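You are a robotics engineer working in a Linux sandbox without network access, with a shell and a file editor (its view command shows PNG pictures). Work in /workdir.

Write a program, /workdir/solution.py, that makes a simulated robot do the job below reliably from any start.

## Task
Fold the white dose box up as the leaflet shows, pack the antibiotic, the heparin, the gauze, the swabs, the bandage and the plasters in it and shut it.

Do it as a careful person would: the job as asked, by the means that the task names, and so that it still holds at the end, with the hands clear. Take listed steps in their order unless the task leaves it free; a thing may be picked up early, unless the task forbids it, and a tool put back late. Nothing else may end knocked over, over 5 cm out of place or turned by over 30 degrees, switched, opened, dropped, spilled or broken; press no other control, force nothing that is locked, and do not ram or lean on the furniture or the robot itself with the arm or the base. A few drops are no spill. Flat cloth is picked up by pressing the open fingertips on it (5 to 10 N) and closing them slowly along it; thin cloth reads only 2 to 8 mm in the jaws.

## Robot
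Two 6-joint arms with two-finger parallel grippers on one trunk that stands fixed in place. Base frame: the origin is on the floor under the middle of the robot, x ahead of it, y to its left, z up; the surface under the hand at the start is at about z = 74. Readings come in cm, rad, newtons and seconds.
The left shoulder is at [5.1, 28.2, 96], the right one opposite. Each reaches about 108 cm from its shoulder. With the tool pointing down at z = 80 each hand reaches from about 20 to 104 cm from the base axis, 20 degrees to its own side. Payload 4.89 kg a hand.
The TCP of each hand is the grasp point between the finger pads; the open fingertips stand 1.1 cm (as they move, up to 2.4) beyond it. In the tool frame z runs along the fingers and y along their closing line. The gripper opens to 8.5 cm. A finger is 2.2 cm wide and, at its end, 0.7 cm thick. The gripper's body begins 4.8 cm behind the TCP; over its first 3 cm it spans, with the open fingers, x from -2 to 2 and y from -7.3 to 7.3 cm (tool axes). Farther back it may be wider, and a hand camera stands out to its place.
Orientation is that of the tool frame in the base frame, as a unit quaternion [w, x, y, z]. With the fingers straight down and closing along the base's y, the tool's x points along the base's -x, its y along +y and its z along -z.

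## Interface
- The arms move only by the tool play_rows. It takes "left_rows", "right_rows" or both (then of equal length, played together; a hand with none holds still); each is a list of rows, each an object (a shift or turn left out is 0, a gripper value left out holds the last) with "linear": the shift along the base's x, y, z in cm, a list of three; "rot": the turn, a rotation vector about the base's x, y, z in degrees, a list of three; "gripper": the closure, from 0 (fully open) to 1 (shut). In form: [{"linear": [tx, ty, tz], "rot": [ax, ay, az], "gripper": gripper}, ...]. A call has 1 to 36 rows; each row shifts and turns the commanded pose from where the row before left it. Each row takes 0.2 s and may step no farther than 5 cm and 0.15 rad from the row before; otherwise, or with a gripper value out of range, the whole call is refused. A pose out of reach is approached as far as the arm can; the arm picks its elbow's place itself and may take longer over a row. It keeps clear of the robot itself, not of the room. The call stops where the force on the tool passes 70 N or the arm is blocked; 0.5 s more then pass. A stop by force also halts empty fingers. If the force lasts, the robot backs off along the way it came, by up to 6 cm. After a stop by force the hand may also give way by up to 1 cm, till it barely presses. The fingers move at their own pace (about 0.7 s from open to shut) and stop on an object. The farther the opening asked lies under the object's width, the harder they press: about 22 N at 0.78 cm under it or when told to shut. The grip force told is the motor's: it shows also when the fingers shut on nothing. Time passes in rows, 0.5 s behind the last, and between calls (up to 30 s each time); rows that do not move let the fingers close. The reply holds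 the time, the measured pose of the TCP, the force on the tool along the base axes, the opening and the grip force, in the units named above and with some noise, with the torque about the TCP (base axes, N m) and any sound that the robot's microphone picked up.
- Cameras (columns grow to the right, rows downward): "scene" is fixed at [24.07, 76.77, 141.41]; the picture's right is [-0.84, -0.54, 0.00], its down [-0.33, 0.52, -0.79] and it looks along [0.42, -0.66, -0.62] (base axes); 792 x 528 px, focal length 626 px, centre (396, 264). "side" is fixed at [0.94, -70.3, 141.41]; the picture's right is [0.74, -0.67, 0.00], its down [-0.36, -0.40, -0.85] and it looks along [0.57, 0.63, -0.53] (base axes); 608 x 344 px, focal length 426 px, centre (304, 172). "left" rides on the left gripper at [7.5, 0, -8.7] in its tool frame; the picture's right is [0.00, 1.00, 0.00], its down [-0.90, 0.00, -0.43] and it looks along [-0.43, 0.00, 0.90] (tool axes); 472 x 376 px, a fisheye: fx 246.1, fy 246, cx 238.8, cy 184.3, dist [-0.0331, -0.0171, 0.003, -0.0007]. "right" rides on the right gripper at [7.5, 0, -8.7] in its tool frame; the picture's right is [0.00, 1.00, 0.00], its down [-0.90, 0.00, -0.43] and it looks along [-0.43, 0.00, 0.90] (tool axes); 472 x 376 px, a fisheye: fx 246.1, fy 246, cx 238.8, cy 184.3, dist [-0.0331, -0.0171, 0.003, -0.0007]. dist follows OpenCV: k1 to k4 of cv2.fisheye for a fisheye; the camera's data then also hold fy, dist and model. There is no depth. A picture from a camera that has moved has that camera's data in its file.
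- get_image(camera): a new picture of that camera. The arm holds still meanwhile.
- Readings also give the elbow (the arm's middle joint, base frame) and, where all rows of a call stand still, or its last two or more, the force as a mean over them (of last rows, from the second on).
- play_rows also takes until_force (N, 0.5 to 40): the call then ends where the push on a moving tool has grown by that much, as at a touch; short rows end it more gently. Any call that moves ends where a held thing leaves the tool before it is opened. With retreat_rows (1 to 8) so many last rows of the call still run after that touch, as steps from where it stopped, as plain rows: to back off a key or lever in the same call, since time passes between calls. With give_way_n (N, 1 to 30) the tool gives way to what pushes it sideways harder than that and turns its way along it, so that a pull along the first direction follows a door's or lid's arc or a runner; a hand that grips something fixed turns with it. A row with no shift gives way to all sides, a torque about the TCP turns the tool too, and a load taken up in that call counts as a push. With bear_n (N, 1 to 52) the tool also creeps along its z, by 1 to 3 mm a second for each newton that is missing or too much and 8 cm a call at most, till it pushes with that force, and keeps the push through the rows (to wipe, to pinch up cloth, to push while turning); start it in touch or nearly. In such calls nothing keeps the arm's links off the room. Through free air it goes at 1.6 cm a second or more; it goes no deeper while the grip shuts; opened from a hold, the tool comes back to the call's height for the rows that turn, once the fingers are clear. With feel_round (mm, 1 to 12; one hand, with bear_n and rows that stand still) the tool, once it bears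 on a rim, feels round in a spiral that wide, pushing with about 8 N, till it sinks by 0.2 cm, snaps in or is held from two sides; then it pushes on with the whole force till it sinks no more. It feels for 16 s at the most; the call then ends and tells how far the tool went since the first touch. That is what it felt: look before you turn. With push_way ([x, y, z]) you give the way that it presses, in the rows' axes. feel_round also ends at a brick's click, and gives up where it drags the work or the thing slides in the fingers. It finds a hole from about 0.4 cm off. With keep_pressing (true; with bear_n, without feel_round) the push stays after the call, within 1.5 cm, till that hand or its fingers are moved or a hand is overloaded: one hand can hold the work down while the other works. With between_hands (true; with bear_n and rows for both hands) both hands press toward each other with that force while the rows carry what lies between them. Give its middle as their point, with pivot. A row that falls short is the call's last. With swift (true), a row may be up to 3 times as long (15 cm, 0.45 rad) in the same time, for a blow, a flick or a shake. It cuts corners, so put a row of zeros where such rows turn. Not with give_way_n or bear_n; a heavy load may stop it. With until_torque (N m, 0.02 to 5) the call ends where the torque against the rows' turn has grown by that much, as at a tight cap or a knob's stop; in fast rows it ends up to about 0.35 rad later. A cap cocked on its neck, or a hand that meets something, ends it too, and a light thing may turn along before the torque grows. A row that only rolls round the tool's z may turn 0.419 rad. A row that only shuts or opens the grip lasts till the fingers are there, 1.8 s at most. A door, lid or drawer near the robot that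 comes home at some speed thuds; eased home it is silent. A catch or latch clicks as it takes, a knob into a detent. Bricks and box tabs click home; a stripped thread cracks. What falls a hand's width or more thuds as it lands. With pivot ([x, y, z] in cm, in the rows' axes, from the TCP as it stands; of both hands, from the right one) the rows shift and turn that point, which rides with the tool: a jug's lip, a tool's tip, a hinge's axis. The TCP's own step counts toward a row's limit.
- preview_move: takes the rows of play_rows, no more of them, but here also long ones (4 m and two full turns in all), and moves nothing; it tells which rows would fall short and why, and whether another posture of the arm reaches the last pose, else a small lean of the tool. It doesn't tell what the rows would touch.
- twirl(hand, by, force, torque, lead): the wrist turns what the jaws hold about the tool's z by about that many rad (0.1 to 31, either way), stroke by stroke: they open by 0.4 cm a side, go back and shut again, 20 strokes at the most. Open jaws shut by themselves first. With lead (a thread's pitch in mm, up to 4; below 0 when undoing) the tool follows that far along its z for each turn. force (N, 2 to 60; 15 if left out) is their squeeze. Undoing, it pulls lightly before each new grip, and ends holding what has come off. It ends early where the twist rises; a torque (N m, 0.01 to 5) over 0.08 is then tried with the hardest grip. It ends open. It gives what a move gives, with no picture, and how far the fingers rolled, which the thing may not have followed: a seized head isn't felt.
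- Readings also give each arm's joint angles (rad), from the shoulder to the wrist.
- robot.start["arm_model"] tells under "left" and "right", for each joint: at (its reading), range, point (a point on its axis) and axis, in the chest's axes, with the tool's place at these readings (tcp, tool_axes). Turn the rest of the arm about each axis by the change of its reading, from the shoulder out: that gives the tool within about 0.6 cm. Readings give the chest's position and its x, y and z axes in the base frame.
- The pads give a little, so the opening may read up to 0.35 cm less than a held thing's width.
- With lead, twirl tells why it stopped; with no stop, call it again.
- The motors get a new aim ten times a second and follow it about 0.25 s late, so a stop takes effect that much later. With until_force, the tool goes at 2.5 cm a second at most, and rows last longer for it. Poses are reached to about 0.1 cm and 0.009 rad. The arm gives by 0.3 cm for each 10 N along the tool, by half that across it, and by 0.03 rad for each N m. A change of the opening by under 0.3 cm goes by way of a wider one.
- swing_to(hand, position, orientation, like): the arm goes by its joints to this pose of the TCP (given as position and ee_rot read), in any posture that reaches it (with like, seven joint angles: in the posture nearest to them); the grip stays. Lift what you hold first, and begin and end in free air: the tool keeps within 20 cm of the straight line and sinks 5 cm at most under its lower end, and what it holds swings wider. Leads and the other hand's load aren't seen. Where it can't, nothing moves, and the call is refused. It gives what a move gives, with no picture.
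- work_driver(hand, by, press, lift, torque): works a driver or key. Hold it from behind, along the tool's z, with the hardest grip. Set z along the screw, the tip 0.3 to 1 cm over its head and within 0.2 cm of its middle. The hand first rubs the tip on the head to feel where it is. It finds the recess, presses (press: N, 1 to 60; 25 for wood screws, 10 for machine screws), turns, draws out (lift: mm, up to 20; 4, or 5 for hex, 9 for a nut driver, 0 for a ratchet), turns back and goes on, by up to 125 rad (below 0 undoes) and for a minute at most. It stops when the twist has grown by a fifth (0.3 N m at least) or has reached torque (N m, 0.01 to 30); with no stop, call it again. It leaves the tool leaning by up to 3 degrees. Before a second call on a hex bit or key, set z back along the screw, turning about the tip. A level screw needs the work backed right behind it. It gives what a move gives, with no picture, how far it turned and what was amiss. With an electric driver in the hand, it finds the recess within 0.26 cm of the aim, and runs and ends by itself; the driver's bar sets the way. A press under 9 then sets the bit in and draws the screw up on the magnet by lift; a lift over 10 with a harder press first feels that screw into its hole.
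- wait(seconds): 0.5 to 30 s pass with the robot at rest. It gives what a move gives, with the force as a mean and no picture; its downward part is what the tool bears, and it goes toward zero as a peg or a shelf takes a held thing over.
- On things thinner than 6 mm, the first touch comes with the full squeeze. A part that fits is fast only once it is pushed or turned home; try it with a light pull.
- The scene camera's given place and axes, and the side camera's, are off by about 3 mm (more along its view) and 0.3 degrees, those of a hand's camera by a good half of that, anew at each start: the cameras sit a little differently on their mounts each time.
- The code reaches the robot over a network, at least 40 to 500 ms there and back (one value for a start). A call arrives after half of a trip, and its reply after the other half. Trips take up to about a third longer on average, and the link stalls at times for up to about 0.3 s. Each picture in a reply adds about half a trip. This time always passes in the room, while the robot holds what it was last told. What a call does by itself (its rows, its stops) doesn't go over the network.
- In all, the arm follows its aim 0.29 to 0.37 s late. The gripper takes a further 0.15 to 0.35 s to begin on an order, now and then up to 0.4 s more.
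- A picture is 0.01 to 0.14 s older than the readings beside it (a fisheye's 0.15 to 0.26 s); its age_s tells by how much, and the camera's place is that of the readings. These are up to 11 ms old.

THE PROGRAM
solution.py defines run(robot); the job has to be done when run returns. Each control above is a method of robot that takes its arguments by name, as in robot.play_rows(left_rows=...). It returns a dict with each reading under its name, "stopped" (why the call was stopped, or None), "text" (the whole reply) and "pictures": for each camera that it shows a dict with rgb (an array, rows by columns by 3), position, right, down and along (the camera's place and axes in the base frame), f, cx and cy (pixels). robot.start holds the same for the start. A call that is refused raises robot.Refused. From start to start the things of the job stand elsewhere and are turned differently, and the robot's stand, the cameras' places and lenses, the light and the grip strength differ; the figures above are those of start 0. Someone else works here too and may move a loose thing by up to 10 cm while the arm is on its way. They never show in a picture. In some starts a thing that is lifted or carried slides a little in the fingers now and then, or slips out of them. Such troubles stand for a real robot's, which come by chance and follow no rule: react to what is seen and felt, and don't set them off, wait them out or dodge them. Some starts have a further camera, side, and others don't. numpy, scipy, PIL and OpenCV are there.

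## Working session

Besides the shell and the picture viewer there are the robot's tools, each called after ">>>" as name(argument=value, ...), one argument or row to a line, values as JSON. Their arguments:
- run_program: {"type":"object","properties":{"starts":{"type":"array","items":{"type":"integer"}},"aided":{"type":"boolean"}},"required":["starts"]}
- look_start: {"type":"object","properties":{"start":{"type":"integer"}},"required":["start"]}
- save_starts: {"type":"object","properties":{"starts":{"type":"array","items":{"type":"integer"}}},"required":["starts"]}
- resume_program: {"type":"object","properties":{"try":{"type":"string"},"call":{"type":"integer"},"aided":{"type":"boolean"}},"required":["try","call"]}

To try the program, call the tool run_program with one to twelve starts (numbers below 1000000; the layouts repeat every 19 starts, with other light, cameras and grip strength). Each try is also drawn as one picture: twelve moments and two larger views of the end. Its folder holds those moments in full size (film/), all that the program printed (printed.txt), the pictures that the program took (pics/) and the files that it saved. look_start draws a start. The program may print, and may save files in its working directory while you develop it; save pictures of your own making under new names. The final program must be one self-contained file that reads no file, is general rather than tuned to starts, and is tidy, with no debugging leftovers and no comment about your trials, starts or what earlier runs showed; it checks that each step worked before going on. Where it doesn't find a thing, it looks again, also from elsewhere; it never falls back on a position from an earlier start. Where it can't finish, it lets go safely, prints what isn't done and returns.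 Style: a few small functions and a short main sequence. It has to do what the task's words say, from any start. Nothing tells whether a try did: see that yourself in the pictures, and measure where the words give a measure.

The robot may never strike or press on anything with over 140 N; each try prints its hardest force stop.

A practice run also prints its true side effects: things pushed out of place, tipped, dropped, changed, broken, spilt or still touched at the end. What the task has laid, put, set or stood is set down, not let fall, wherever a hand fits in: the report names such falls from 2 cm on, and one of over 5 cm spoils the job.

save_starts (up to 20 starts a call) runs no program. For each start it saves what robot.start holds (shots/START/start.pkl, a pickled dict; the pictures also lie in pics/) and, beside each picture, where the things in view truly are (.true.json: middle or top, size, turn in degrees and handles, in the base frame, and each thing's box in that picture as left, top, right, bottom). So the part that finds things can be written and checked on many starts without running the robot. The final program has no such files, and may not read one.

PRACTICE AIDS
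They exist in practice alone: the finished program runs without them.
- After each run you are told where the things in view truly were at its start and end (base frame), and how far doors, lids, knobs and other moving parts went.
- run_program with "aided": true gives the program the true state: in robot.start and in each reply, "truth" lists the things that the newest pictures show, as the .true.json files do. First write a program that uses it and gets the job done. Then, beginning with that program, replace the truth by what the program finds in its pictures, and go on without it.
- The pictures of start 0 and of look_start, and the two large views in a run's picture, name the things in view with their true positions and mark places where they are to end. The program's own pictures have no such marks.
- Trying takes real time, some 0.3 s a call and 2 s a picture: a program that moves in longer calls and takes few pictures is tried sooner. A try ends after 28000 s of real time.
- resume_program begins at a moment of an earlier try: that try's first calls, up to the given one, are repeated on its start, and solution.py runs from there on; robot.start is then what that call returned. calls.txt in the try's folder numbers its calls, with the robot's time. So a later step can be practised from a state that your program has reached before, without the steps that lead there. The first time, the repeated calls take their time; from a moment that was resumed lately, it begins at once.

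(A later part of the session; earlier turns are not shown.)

```bash
cd /workdir && cat src/a_head.py src/b_see.py
```

```text
"""Fold the white dose box, pack the six packs in it and shut it.

Lengths are in cm, angles in degrees. The box frame has its origin under the middle of the
box's floor; U points along the front wall, away from the robot, V to the front wall.
"""
import cv2
import numpy as np
from scipy.spatial.transform import Rotation as Rot

TABLE = 74.0
CARD = 0.3
TIP = 2.4                       # from the TCP to the end of the shut fingers
PAD = (1.1, 0.7)                # half width and half thickness of the shut fingers' end
JAWS = 8.5
GIVE = 0.02                     # how far an arm yields to each newton
EYE = (7.5, 11.1)               # the hand camera: beside the fingers, above their end
HANDS = {'left': 1, 'right': -1}
U, V, UP = np.eye(3)
DOWN = Rot.from_quat([0, 1, 0, 0])

# Half of the flat blank's outline (u > 0), panel by panel, from the front to the lid's flap.
FRONT_EDGE = [(0, 20.85), (4.3, 20.85), (4.6, 21.15), (7.7, 21.15), (8.0, 20.85), (10.6, 20.85), (10.9, 15.65)]
SIDE_EDGE = [(11.6, 15.3), (15.3, 15.3), (16.4, 13.4), (16.5, 0), (16.4, -13.4), (15.3, -15.3), (11.6, -15.3)]
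WING_EDGE = [(10.75, -15.65), (11.95, -16.0), (13.15, -17.2), (15.3, -20.4), (15.3, -31.0), (10.75, -32.7)]
FLAP_EDGE = [(10.3, -33.25), (9.1, -38.0), (0, -38.0)]
RIM_EDGE = [(0, 9.8), (11.0, 9.8), (11.0, -9.0)]
# Half of the room that the blank and the fingers need on the table.
WORK_EDGE = [(0, 26), (4, 26), (12.5, 22.5), (21, 16), (21, -16), (19.5, -30), (11, -39.5), (4, -42), (0, -42)]

# Where the left camera looks from (x, y, turn): first, and when that has not shown everything.
SURVEYS = [[(52, 20, 0), (68, 42, 0)], [(42, 36, 20), (76, 52, 10)], [(66, 20, 20), (56, 58, -15)], [(50, 50, 40), (76, 34, 35)]]

# name: hue range, size, place in the box (u, v, direction of the long side)
PACKS = {
    'antibiotic': ((39, 70), (7.0, 3.6, 2.2), (1.0, 4.0, 90)),
    'heparin': ((195, 232), (8.0, 3.2, 2.0), (1.0, -4.2, 90)),
    'gauze': ((105, 158), (8.0, 4.2, 2.0), (-5.6, 3.3, 0)),
    'swabs': ((-20, 12), (5.4, 4.8, 2.2), (6.6, 3.3, 0)),
    'bandage': ((14, 38), (6.0, 4.0, 2.4), (6.6, -3.7, 0)),
    'plasters': ((240, 285), (7.5, 4.5, 1.8), (-5.6, -3.7, 0)),
}


class Failed(Exception):
    """A step that did not work and that the program cannot mend."""


# ---------------------------------------------------------------- geometry

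def vec(*values):
    return np.array(values, float)


def cs(angle):
    return np.cos(np.radians(angle)), np.sin(np.radians(angle))


def rx(angle):
    return Rot.from_euler('x', angle, degrees=True)


def ry(angle):
    return Rot.from_euler('y', angle, degrees=True)


def rz(angle):
    return Rot.from_euler('z', angle, degrees=True)


def wrap(angle, period=180):
    return (angle + period / 2) % period - period / 2


class Frame:
    """A place and a turn on the table."""

    def __init__(self, x=0.0, y=0.0, yaw=0.0):
        self.x, self.y, self.yaw = float(x), float(y), float(yaw)
        self.origin, self.turn = vec(x, y, TABLE), rz(yaw)

    def to_base(self, points):
        return np.asarray(points, float) @ self.turn.as_matrix().T + self.origin

    def to_local(self, points):
        return (np.asarray(points, float) - self.origin) @ self.turn.as_matrix()

    def moved(self, u, v, turn=0.0):
        return Frame(*self.to_base((u, v, 0))[:2], self.yaw + turn)


def mirrored(half):
    return np.array([(u, v, 0) for u, v in half] + [(-u, v, 0) for u, v in half[::-1]])


def edge_marks(*chains, z=CARD):
    """Points along half outlines and their mirror images, with their outward normals."""
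    marks = []
    for chain in chains:
        for a, b in zip(chain, chain[1:]):
            a, b = vec(*a, z), vec(*b, z)
            length = np.linalg.norm(b - a)
            normal = np.cross(UP, b - a) / length
            for share in (np.arange(int(length / 0.8)) + 0.5) / max(1, int(length / 0.8)):
                marks += [((a + (b - a) * share) * flip, normal * flip) for flip in ((1, 1, 1), (-1, 1, 1))]
    return np.array(marks)


BLANK = mirrored(FRONT_EDGE + SIDE_EDGE + WING_EDGE + FLAP_EDGE)
WORK = mirrored(WORK_EDGE)
FLAT_MARKS = edge_marks(FRONT_EDGE, SIDE_EDGE, WING_EDGE, FLAP_EDGE)
END_MARKS = edge_marks(FRONT_EDGE, WING_EDGE[:4])
LID_MARKS = edge_marks(WING_EDGE, FLAP_EDGE)
RIM_MARKS = edge_marks(RIM_EDGE, z=5.55)


# ---------------------------------------------------------------- seeing

class View:
    """One picture of a hand camera, with the colour cast and the mount's error taken out."""

    def __init__(self, hand, picture, gains=None, mount=np.zeros(6)):
        self.hand, self.cam = hand, picture
        axes = np.array([picture[axis] for axis in ('right', 'down', 'along')], float)
        self.eye = np.asarray(picture['position'], float) + mount[:3] @ axes
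        self.axes = Rot.from_rotvec(mount[3:] @ axes).apply(axes)
        rgb = np.asarray(picture['rgb'], np.float32)
        level = rgb.mean(axis=2)
        lit = level > 0.6 * np.percentile(level, 70)
        self.gains = np.median(level[lit, None] / (rgb[lit] + 1), axis=0) if gains is None else gains
        self.rgb = (rgb * self.gains).astype(np.float32)

    def colours(self, points):
        """The colours seen at a grid of points; black outside the picture."""
        cam = self.cam
        x, y, z = np.moveaxis((points - self.eye) @ self.axes.T, -1, 0)
        r = np.hypot(x, y) + 1e-9
        angle = np.arctan2(r, z)
        if cam.get('model') == 'fisheye':
            spread = angle * np.polyval([*cam['dist'][::-1], 1], angle ** 2)
        else:
            spread = np.tan(np.minimum(angle, 1.5))
        spread = np.where(angle < 0.98, spread, 50) / r
        col, row = cam['cx'] + cam['f'] * spread * x, cam['cy'] + cam.get('fy', cam['f']) * spread * y
        return cv2.remap(self.rgb, col.astype(np.float32), row.astype(np.float32), cv2.INTER_LINEAR)

    def levels(self, points):
        return self.colours(points).mean(axis=-1)


class Grid:
    """Square cells over a part of the table; rows run along x and columns along y."""

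    def __init__(self, x0, x1, y0, y1, cell):
        self.cell, self.corner = cell, vec(x0, y0)
        self.x, self.y = np.meshgrid(np.arange(x0, x1, cell), np.arange(y0, y1, cell), indexing='ij')

    @classmethod
    def around(cls, place, radius, cell):
        return cls(place.x - radius, place.x + radius, place.y - radius, place.y + radius, cell)

    def points(self, height):
        return np.stack([self.x, self.y, np.full_like(self.x, TABLE + height)], axis=-1)

    def index(self, points):
        cells = np.round((np.asarray(points)[..., :2] - self.corner) / self.cell).astype(int)
        return tuple(np.moveaxis(np.clip(cells, 0, np.array(self.x.shape) - 1), -1, 0))

    def fill(self, polygon):
        mask = np.zeros(self.x.shape, np.uint8)
        cells = (np.asarray(polygon)[:, :2] - self.corner)[:, ::-1] / self.cell
        cv2.fillPoly(mask, [np.round(cells * 16).astype(np.int32)], 1, shift=4)
        return mask > 0

    def distance(self, mask):
        return cv2.distanceTransform((~mask).astype(np.uint8), cv2.DIST_L2, 5) * self.cell


ROOM = Grid(25, 120, -80, 80, 0.5)


def whiteness(view, grid, height=CARD):
    """A map: 1 where card is seen, -1 where the darker table is, 0 where the robot hides it."""
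    level = view.levels(grid.points(height))
    if not level.any():
        return level
    shown = level > 0.4 * np.percentile(level[level > 0], 90)
    split = cv2.threshold(np.clip(level[shown], 0, 255).astype(np.uint8), 0, 1, cv2.THRESH_OTSU)[0]
    return np.where(shown, np.where(level > split, 1, -1), 0).astype(np.float32)


def search_frame(views, marks, near, radius):
    """The rough frame, near another, in which the marks have card on their inside and table on their outside."""
    white = np.clip(sum(whiteness(view, ROOM, marks[0, 0, 2]) for view in views), -1, 1)
    white = cv2.copyMakeBorder(white, 90, 89, 90, 89, cv2.BORDER_CONSTANT, value=0)
    window, best = Grid(-45, 45, -45, 45, ROOM.cell), (-np.inf, None)
    within = (np.hypot(ROOM.x - near.x, ROOM.y - near.y) < radius).astype(np.uint8)
    for yaw in near.yaw + np.arange(-50, 51, 2):
        template = np.zeros(window.x.shape, np.float32)
        for out in (-2, -1.25, -0.5, 0.5, 1.25, 2):
            points = Frame(0, 0, yaw).to_base(marks[:, 0] + out * marks[:, 1])
            np.add.at(template, window.index(points), -np.sign(out))
        _, score, _, (col, row) = cv2.minMaxLoc(cv2.matchTemplate(white, template, cv2.TM_CCORR), within)
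        if score > best[0]:
            best = (score, Frame(ROOM.x[row, col], ROOM.y[row, col], yaw))
    return best[1]


def edge_offsets(view, frame, marks, reach):
    """How far outside each mark the picture steps from card to table; NaN where it does not."""
    steps = np.arange(-reach - 0.4, reach + 0.41, 0.05)
    points = marks[:, None, 0] + steps[None, :, None] * marks[:, None, 1]
    level = cv2.GaussianBlur(view.levels(frame.to_base(points)), (7, 1), 1.2) + 1
    rows, at = np.arange(len(marks)), (level[:, 6:-10] / level[:, 10:-6]).argmax(axis=1)
    near, far = (level[rows, at + beyond] / level[rows, at] for beyond in (11, 16))
    return np.where((far > 0.36) & (np.minimum(near, far) < 0.86), steps[at + 8], np.nan)


def robust_solve(slope, offset, prior, reach):
    """Least squares that gives up, little by little, on the offsets that do not agree."""
    seen, step = np.isfinite(offset), np.zeros(slope.shape[1])
    slope, offset = slope[seen], offset[seen]
    for width in np.geomspace(reach, 0.12, 8):
        weighted = slope.T * (1 + ((offset - slope @ step) / width) ** 2) ** -2
        step = np.linalg.solve(weighted @ slope + np.diag(prior), weighted @ offset)
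    return step


def frame_slope(marks):
    return np.c_[marks[:, 1, :2], np.cross(marks[:, 0], marks[:, 1])[:, 2]]


def fit_frame(views, frame, marks):
    """Move the frame till the marks lie on the pictures' edges. Returns it and the share that do."""
    slope = np.tile(frame_slope(marks), (len(views), 1))
    for reach in (2, 2, 1, 0.6, 0.5):
        offset = np.concatenate([edge_offsets(view, frame, marks, reach) for view in views])
        step = robust_solve(slope, offset, (0.2, 0.2, 40), reach)
        frame = frame.moved(step[0], step[1], np.degrees(step[2]))
    agree = np.abs(offset - slope @ step) < 0.25
    return frame, agree.reshape(len(views), -1).any(axis=0).mean()


def fit_mounts(views, frame):
    """The shift and turn of each camera on its mount, from views of the flat blank from several sides."""
    points, normals = frame.to_base(FLAT_MARKS[:, 0]), frame.turn.apply(FLAT_MARKS[:, 1])
    slopes = []
    for view in views:
        ray = points - view.eye
        shift = normals - UP * ((normals * ray).sum(axis=1) / ray[:, 2])[:, None]
        own = -np.c_[shift @ view.axes.T, np.cross(ray, shift) @ view.axes.T]
        slopes.append(np.hstack([frame_slope(FLAT_MARKS), np.ones((len(ray), 1))]
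                                + [own * (hand == view.hand) for hand in HANDS]))
    offset = np.concatenate([edge_offsets(view, frame, FLAT_MARKS, 0.7) for view in views])
    step = robust_solve(np.vstack(slopes), offset, [0.2, 0.2, 40, 1] + ([3] * 3 + [1e4] * 3) * 2, 0.7)
    return dict(zip(HANDS, step[4:].reshape(2, 6)))


def pack_patches(view, grid, name):
    """The cells of each patch in the pack's colour, without and with the label and glare that break it up."""
    (low, high), size, _ = PACKS[name]
    hue, saturation, value = np.moveaxis(cv2.cvtColor(view.colours(grid.points(size[2])), cv2.COLOR_RGB2HSV), 2, 0)
    coloured = ((hue - low) % 360 < high - low) & (saturation > 0.3) & (value > 45)
    coloured = cv2.medianBlur(coloured.astype(np.uint8), 3) > 0
    around = cv2.medianBlur(np.clip(value, 0, 255).astype(np.uint8), int(7 / grid.cell) * 2 + 1)
    pale = (value > 1.22 * around) & (saturation < 0.32) & (around > 45)
    for mask, gap in ((coloured, 1.5), (coloured | pale, 0.3)):
        _, patches = cv2.connectedComponents((grid.distance(mask) < gap).astype(np.uint8))
        for patch in (mask & (patches == index) for index in np.unique(patches[coloured])):
            if 3 < patch.sum() * grid.cell ** 2 < 75 and coloured[patch].mean() > 0.1:
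                yield np.c_[grid.x[patch], grid.y[patch]].astype(np.float32)


def pack_in(views, grid, name, slack):
    """The frame (U along the long side) of the patch nearest to the pack's size, if within the slack."""
    *size, height = PACKS[name][1]
    best = (slack, None)
    for view in views:
        for points in pack_patches(view, grid, name):
            centre, sides, yaw = cv2.minAreaRect(points)
            flank = vec(*(view.eye[:2] - centre), 0) * height / (view.eye[2] - TABLE)
            sides = sides - np.abs(rz(-yaw).apply(flank)[:2])
            misfit = np.abs(np.sort(sides)[::-1] - size).max() + np.linalg.norm(flank) / 3
            if misfit < best[0]:
                best = (misfit, Frame(*(centre - flank[:2] / 2), wrap(yaw + 90 * (sides[0] < sides[1]))))
    return best[1]


def bare_table(views):
    """The cells of the room that some picture shows as neither white nor coloured nor hidden."""
    bare = np.zeros(ROOM.x.shape, bool)
    for view in views:
        saturation = cv2.cvtColor(view.colours(ROOM.points(0)), cv2.COLOR_RGB2HSV)[..., 1]
        plain = (whiteness(view, ROOM, 0) < 0) & (saturation < 0.25)
        bare |= cv2.morphologyEx(plain.astype(np.uint8), cv2.MORPH_OPEN, np.ones((5, 5))) > 0
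    return bare
```

```bash
cd /workdir && cat src/c_bot.py src/d_room.py
```

```text
# ---------------------------------------------------------------- moving

UPRIGHT = Rot.identity()


def closure(opening):
    return float(np.clip(1 - opening / JAWS, 0, 1))


class Bot:
    """The two hands. A pose is the place of the shut fingers' end and their turn from straight down."""

    def __init__(self, robot):
        self.robot, self.state = robot, robot.start
        self.box, self.packs, self.leaflet, self.table = Frame(65, 0), {}, None, None
        self.aim, self.gains, self.mounts = {}, {}, {hand: np.zeros(6) for hand in HANDS}
        self.sounds = ''
        for hand in HANDS:
            self.sync(hand)

    def call(self, control, **arguments):
        self.state = getattr(self.robot, control)(**arguments)
        self.sounds += ''.join(line for line in self.state['text'].splitlines() if line.startswith('heard'))

    def sync(self, hand):
        """Take the measured pose for the one that the next row starts from."""
        w, x, y, z = self.state[hand + '_ee_rot']
        self.aim[hand] = (vec(*self.state[hand + '_position']), Rot.from_quat([x, y, z, w]))

    def tip(self, hand):
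        w, x, y, z = self.state[hand + '_ee_rot']
        return self.box.to_local(self.state[hand + '_position'] + Rot.from_quat([x, y, z, w]).apply(UP * TIP))

    def turn(self, hand):
        return self.box.turn.inv() * self.aim[hand][1] * DOWN.inv()

    def force(self, hand):
        return self.box.turn.inv().apply(self.state[hand + '_force'])

    def load(self, hand):
        return np.linalg.norm(self.force(hand))

    def opening(self, hand):
        return self.state[hand + '_opening']

    def path(self, hand, poses, step, frame):
        """The TCP's poses, one for each row, that take the fingers' end straight from pose to pose."""
        rows = [self.aim[hand]]
        for point, turn in poses:
            place, start = rows[-1]
            tip, goal = place + start.apply(UP * TIP), frame.to_base(point)
            swing = (frame.turn * turn * DOWN * start.inv()).as_rotvec()
            count = int(max(1, np.ceil(np.linalg.norm(goal - tip) / step), np.ceil(np.linalg.norm(swing) / 0.14)))
            for share in np.arange(1, count + 1) / count:
                now = Rot.from_rotvec(swing * share) * start
                rows.append((tip + (goal - tip) * share - now.apply(UP * TIP), now))
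        return rows[1:]

    def assume(self, hand, pose):
        """Let the next rows go on as if the hand had been sent to this pose."""
        self.aim[hand] = self.path(hand, [pose], 4, self.box)[-1]

    def row(self, hand, place, turn, grip):
        row = {'linear': (place - self.aim[hand][0]).tolist(),
               'rot': (turn * self.aim[hand][1].inv()).as_rotvec(degrees=True).tolist()}
        self.aim[hand] = (place, turn)
        return row if grip is None else {**row, 'gripper': float(grip)}

    def move_hands(self, poses, grip=None, step=4.0, frame=None, **options):
        """Move the hands through their poses, with one closure or one for each row. True if stopped."""
        paths = {hand: self.path(hand, poses[hand], step, frame or self.box) for hand in poses}
        count, grips = max(map(len, paths.values())), np.atleast_1d(grip)
        for first in range(0, count, 36):
            rows = {hand + '_rows': [self.row(hand, *path[min(k, len(path) - 1)], grips[min(k, len(grips) - 1)])
                                     for k in range(first, min(count, first + 36))] for hand, path in paths.items()}
            self.call('play_rows', **rows, **options)
            stopped = bool(self.state['stopped']) or 'out of reach' in self.state['text']
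            for hand in paths:
                if stopped or self.load(hand) < 2.5:
                    self.sync(hand)
            if stopped:
                break
        return stopped

    def move(self, hand, poses, grip=None, step=4.0, frame=None, **options):
        return self.move_hands({hand: poses}, grip, step, frame, **options)

    def bear(self, hand, force, way, rows, shift=np.zeros(3), **options):
        """Creep along a way till the hand pushes with that force. Later rows go on from where it got."""
        row = {'linear': self.box.turn.apply(shift / rows).tolist()}
        self.call('play_rows', **{hand + '_rows': [row] * rows}, bear_n=force,
                  push_way=self.box.turn.apply(way).tolist(), **options)

    def hold_down(self, hand, force):
        self.bear(hand, force, -UP, 8, keep_pressing=True)
        self.sync(hand)

    def rise(self, hand, height):
        """Go straight up; a hand that was pressing springs part of the way and needs a second move."""
        for _ in range(3):
            self.sync(hand)
            tip, turn = self.tip(hand), self.turn(hand)
            if tip[2] < height - 1:
                self.move(hand, [(tip + UP * min(2.5, height - tip[2]), turn), (vec(*tip[:2], height), turn)])

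    def wait(self, seconds):
        self.call('wait', seconds=seconds)

    def view(self, hand):
        picture = self.robot.get_image(camera=hand)['pictures'][hand]
        view = View(hand, picture, self.gains.get(hand), self.mounts[hand])
        self.gains[hand] = view.gains
        return view

    def look(self, eyes, frame=None, grip=1):
        """Pictures with each hand's camera at (u, v, height) and the hand turned by the fourth value."""
        poses = {hand: [(vec(u, v, height) + rz(turn).apply((EYE[0], 0, -EYE[1])), rz(turn))] * 3
                 for hand, (u, v, height, turn) in eyes.items()}
        self.move_hands(poses, grip, frame=frame)
        return [self.view(hand) for hand in eyes]

    def park(self, hand):
        self.rise(hand, 22)
        self.move(hand, [(vec(-4, 40 * HANDS[hand] - 8, 24), UPRIGHT)], grip=1)


def locate(bot, hand, marks, v, height=30):
    """Find the box anew by the marks, looking down on it, and from elsewhere if that fails."""
    bot.rise(hand, 12)
    for u, higher, turn in ((-5, 0, 0), (-2, 4, -40 * HANDS[hand]), (-9, 10, 0)):
        views = bot.look({hand: (u, v, height + higher, turn)})
        box, share = fit_frame(views, bot.box, marks)
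        if share < 0.45:
            box, share = fit_frame(views, search_frame(views, marks, bot.box, 14), marks)
        if share >= 0.45:
            bot.box = box
            return views[0]
    raise Failed('the box is not to be seen')


# ---------------------------------------------------------------- handling the packs

def hand_for(place):
    return 'left' if place.y > 0 else 'right'


def reach_of(hand, x, y):
    """The distance from the middle of the arm's range."""
    return np.hypot(x - 5, y - 40 * HANDS[hand])


def survey(bot, eyes):
    """Pictures of the table from these places (x, y, turn) of the left hand and their mirror images."""
    for hand in HANDS:
        bot.rise(hand, 21)
    return [view for x, y, turn in eyes
            for view in bot.look({hand: (x, y * side, 43, turn * side) for hand, side in HANDS.items()}, Frame())]


def find_packs(bot, names, views=()):
    """Note roughly where these packs lie, looking again from other places for those not seen."""
    for eyes in SURVEYS:
        views = views if views and eyes is SURVEYS[0] else survey(bot, eyes)
        found = {name: pack_in(views, Grid(30, 115, -75, 75, 0.25), name, 3.5) for name in names}
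        bot.packs.update({name: place for name, place in found.items() if place})
        names = [name for name in names if not found[name]]
        if not names:
            return
    raise Failed('not to be seen: ' + ', '.join(names))


def sight_pack(bot, name):
    """Bring a camera right over the pack to see just how it lies. Returns the hand."""
    for _ in range(5):
        place = bot.packs[name]
        hand = hand_for(place)
        turn = 70 * HANDS[hand]
        bot.rise(hand, 21)
        bot.move(hand, [(vec(min(place.x, bot.box.x + 8), place.y, 22), rz(turn / 2))], frame=Frame())
        views = []
        for back, inward, slack in ((0, 0, 0.8), (13, 0, 0.8), (6, 13, 3.5)):
            views += bot.look({hand: (min(place.x - back, 87), place.y - inward * HANDS[hand], 32, turn)}, Frame())
            seen = pack_in(views, Grid.around(place, 18, 0.1), name, slack)
            if seen:
                break
        if not seen:
            find_packs(bot, [name])
            continue
        bot.packs[name] = seen
        if np.hypot(seen.x - place.x, seen.y - place.y) < 2.5:
            return hand
    raise Failed(f'the {name} cannot be made out')


def footprint(name, place):
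    length, width, _ = PACKS[name][1]
    return ROOM.fill(place.to_base([(a * length / 2, b * width / 2, 0) for a, b in ((1, 1), (1, -1), (-1, -1), (-1, 1))]))


def clear_of_packs(bot, name):
    """A map of the distance to the nearest other pack."""
    return ROOM.distance(np.any([footprint(other, place) for other, place in bot.packs.items() if other != name], axis=0))


def grippable(bot, name, x, y, margin):
    """Where the pack, turned as it is, would be within reach, clear of the leaflet and open to the fingers."""
    place, others = bot.packs[name], clear_of_packs(bot, name)
    spots, across = np.stack([x, y], axis=-1), place.turn.apply(V)[:2] * (PACKS[name][1][1] / 2 + 1.2)
    return ((reach_of(hand_for(place), x, y) < 89 - 3 * margin)
            & (ROOM.distance(bot.leaflet)[ROOM.index(spots)] > 10.5 + margin)
            & (np.minimum(others[ROOM.index(spots + across)], others[ROOM.index(spots - across)]) > 1.2 + margin))


def free_spot(bot, name, room, sliding):
    """The nearest spot outside the room where the pack is easy to grip; if it slides, by a clear path."""
    start = bot.packs[name]
    side, others = HANDS[hand_for(start)], clear_of_packs(bot, name)
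    beyond = np.maximum(0, ROOM.y * side - (ROOM.y[bot.table] * side).max())
    good = ((ROOM.distance(room) > 5) & (others > 6) & grippable(bot, name, ROOM.x, ROOM.y, 1.5)
            & (ROOM.x >= ROOM.x[bot.table].min()) & (beyond < 7) & (ROOM.y * side > 0))
    cost = np.hypot(ROOM.x - start.x, ROOM.y - start.y) + 2 * beyond
    blocked = np.minimum(np.minimum(others, ROOM.distance(room)) + 1.5, ROOM.distance(bot.leaflet))
    for x, y in np.c_[ROOM.x[good], ROOM.y[good]][np.argsort(cost[good])]:
        way = blocked[ROOM.index(np.linspace((start.x, start.y), (x, y), 20))]
        if not sliding or way.min() >= min(5, way[0] - 0.3):
            return Frame(x, y, start.yaw)
    raise Failed(f'there is no free spot for the {name}')


def slide(bot, hand, name):
    """Draw a pack that cannot be gripped where it lies to a better spot, with a fingertip on its top."""
    start, spot = bot.packs[name], free_spot(bot, name, ROOM.fill(bot.box.to_base(BLANK)), True)
    lean, shift = rx(-15 * HANDS[hand]) * ry(-25), spot.origin - start.origin
    begin = vec(start.x, start.y, PACKS[name][1][2]) - lowest_corner(lean) - 0.7 * shift / np.linalg.norm(shift)
    bot.move(hand, [(begin + lean.apply(UP * 14), lean), (begin + UP * 1.2, lean)], 1, frame=Frame())
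    if bot.move(hand, [(begin - UP * 0.5, lean)], frame=Frame(), until_force=3):
        bot.bear(hand, 7, -UP, 4)
        bot.bear(hand, 7, -UP, min(36, int(np.linalg.norm(shift)) + 2), bot.box.turn.inv().apply(shift))
        bot.packs[name] = spot
    bot.rise(hand, 5)
    bot.move(hand, [(bot.tip(hand) + bot.turn(hand).apply(UP * 16), bot.turn(hand))])


def holds(bot, hand, name):
    return bot.state[hand + '_grasp_force'] > 2.5 and abs(bot.opening(hand) - PACKS[name][1][1]) < 0.6


def release(bot, hand, opening):
    bot.move(hand, [(bot.tip(hand), bot.turn(hand))] * 2, closure(opening))
    bot.rise(hand, 21)


def pick(bot, name):
    """Grip the pack lightly across its width and lift it a little. Returns the hand that holds it."""
    width = PACKS[name][1][1]
    for _ in range(9):
        hand = sight_pack(bot, name)
        place = bot.packs[name]
        if not grippable(bot, name, place.x, place.y, 0):
            slide(bot, hand, name)
            continue
        bot.move(hand, [(UP * 14, UPRIGHT), (UP * 3.4, UPRIGHT)], closure(width + 1.6), frame=place)
        if not bot.move(hand, [(UP * 0.25, UPRIGHT)], frame=place, until_force=5):
            bot.move(hand, [(UP * 0.25, UPRIGHT)] * 4, closure(width - 0.4), frame=place)
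            bot.move(hand, [(UP * 3.5, UPRIGHT)], step=1.5, frame=place)
            if holds(bot, hand, name):
                return hand
            bot.move(hand, [(UP * 0.5, UPRIGHT)], frame=place, until_force=4)
        release(bot, hand, bot.opening(hand) + 1.1)
    raise Failed(f'the {name} cannot be gripped')


def set_down(bot, hand, name, place, floor):
    """Lower the held pack till it bears and let go. False if it was lost or met no floor there."""
    bot.move(hand, [(UP * (floor + 3.2), UPRIGHT)], frame=place)
    touched = holds(bot, hand, name) and bot.move(hand, [(UP * (floor - 0.7), UPRIGHT)], step=0.4, frame=place, until_force=3)
    if not touched or not holds(bot, hand, name):
        return False
    release(bot, hand, bot.opening(hand) + 1.1)
    bot.packs[name] = place
    return True


# ---------------------------------------------------------------- making room

def carry_aside(bot, name, room):
    """Carry a pack low over the table to a spot outside the room."""
    hand = pick(bot, name)
    start = bot.packs[name]
    if not set_down(bot, hand, name, free_spot(bot, name, room, False), 0) and holds(bot, hand, name):
        bot.rise(hand, 3.5)
        set_down(bot, hand, name, start, 0)
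    bot.rise(hand, 21)


def find_leaflet(bot, views):
    """The cells taken by the leaflet, which stands beyond the blank, and those behind it."""
    known = ROOM.distance(ROOM.fill(bot.box.to_base(BLANK))) < 1.2
    for name, place in bot.packs.items():
        known |= ROOM.distance(footprint(name, place)) < 2
    white = np.any([whiteness(view, ROOM, 0) > 0 for view in views], axis=0)
    taken = white & ~bare_table(views) & ~known & (ROOM.x > bot.box.x + 8) & (np.abs(ROOM.y) < 50)
    return np.maximum.accumulate(cv2.morphologyEx(taken.astype(np.uint8), cv2.MORPH_OPEN, np.ones((3, 3))) > 0)


def between(start, end, share):
    return Frame(*(a + (b - a) * share for a, b in ((start.x, end.x), (start.y, end.y), (start.yaw, end.yaw))))


def needed_room(start, end):
    """The cells that the blank sweeps on its way, and those that the folding takes at its end."""
    swept = np.any([ROOM.fill(between(start, end, share).to_base(BLANK)) for share in np.linspace(0, 1, 8)], axis=0)
    return (ROOM.distance(swept) < 1) | ROOM.fill(end.to_base(WORK))


def in_the_way(bot, room):
    return [name for name, place in bot.packs.items() if (footprint(name, place) & room).any()]


def suits(bot, place):
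    """Whether both hands reach all of the box at this place, clear of the leaflet."""
    return (abs(place.yaw) < 3 and -1.5 < place.y < 13.5
            and reach_of('left', *place.to_base((18.3, 1, 0))[:2]) < 90.3
            and reach_of('right', *place.to_base((7.5, 3.3, 0))[:2]) < 88
            and not (ROOM.fill(place.to_base(WORK)) & bot.leaflet).any())


def work_place(bot):
    """Where to fold: square to the robot, near where the blank lies, with few packs in the way."""
    if suits(bot, bot.box):
        return bot.box
    middle, options = bot.box.moved(0, -8), []
    for y in range(0, 13, 2):
        place = next((Frame(x, y) for x in np.arange(middle.x, 48, -0.5) if suits(bot, Frame(x + 1, y))), None)
        if place:
            crowd = len(in_the_way(bot, needed_room(bot.box, place)))
            options.append((8 * crowd + 4 * (middle.x - place.x) + abs(y - 8 - middle.y) / 2, y, place))
    if not options:
        raise Failed('there is no room to fold in')
    return min(options)[2]


def drag_blank(bot, goal):
    """Press on the blank with a fingertip of each hand and slide it to the goal."""
    start = bot.box
    holds_at = {'left': (vec(3, 9, 0), rx(-10)), 'right': (vec(3, -24, 0), rx(10))}

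    def poses(shares, height):
        return {hand: [(between(start, goal, share).to_base(point) - UP * (TABLE - height) - lowest_corner(lean), lean)
                       for share in shares] for hand, (point, lean) in holds_at.items()}

    travel = np.linalg.norm(goal.to_base(BLANK) - start.to_base(BLANK), axis=1).max()
    for height in (14, 1.5):
        bot.move_hands(poses([0], height), 1, frame=Frame())
    bot.move_hands(poses([0], CARD + 0.3), frame=Frame())
    for shares in ([0] * 6, np.linspace(0, 1, min(36, int(travel) + 3))):
        bot.move_hands(poses(shares, CARD + 0.3), frame=Frame(), bear_n=14, push_way=[0, 0, -1])
    bot.box = goal
    for hand in HANDS:
        bot.rise(hand, 21)


def find_blank(bot):
    for eyes in SURVEYS:
        views = survey(bot, eyes)
        box, share = fit_frame(views, search_frame(views, FLAT_MARKS, bot.box, 40), FLAT_MARKS)
        if share > 0.6:
            bot.box = box
            return views
    raise Failed('the flat box is not to be seen')


def calibrate(bot):
    """Learn how the cameras sit on the hands from pictures of the blank with the hands turned."""
    find_blank(bot)
    views = [view for height, turn in ((38, -80), (30, 0), (38, 80))
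             for view in bot.look({'left': (-3, 9, height, turn), 'right': (-3, -25, height, turn)})]
    box, share = fit_frame(views, bot.box, FLAT_MARKS)
    if share > 0.6:
        for hand, change in fit_mounts(views, box).items():
            bot.mounts[hand] = bot.mounts[hand] + change


def make_room(bot):
    """Lay the blank square to the robot, with no pack where the fingers have to go."""
    for _ in range(10):
        views = find_blank(bot)
        find_packs(bot, list(PACKS), views)
        bot.leaflet = find_leaflet(bot, views)
        if bot.table is None:
            bot.table = ROOM.fill([place.origin for place in (*bot.packs.values(), bot.box.moved(-6, 0))])
        goal = work_place(bot)
        room = needed_room(bot.box, goal)
        crowd = in_the_way(bot, room)
        for name in sorted(crowd, key=lambda name: bot.packs[name].x):
            carry_aside(bot, name, room)
        if not crowd and goal is bot.box:
            return
        if not crowd:
            drag_blank(bot, goal)
    raise Failed('the blank does not come to lie clear')
```

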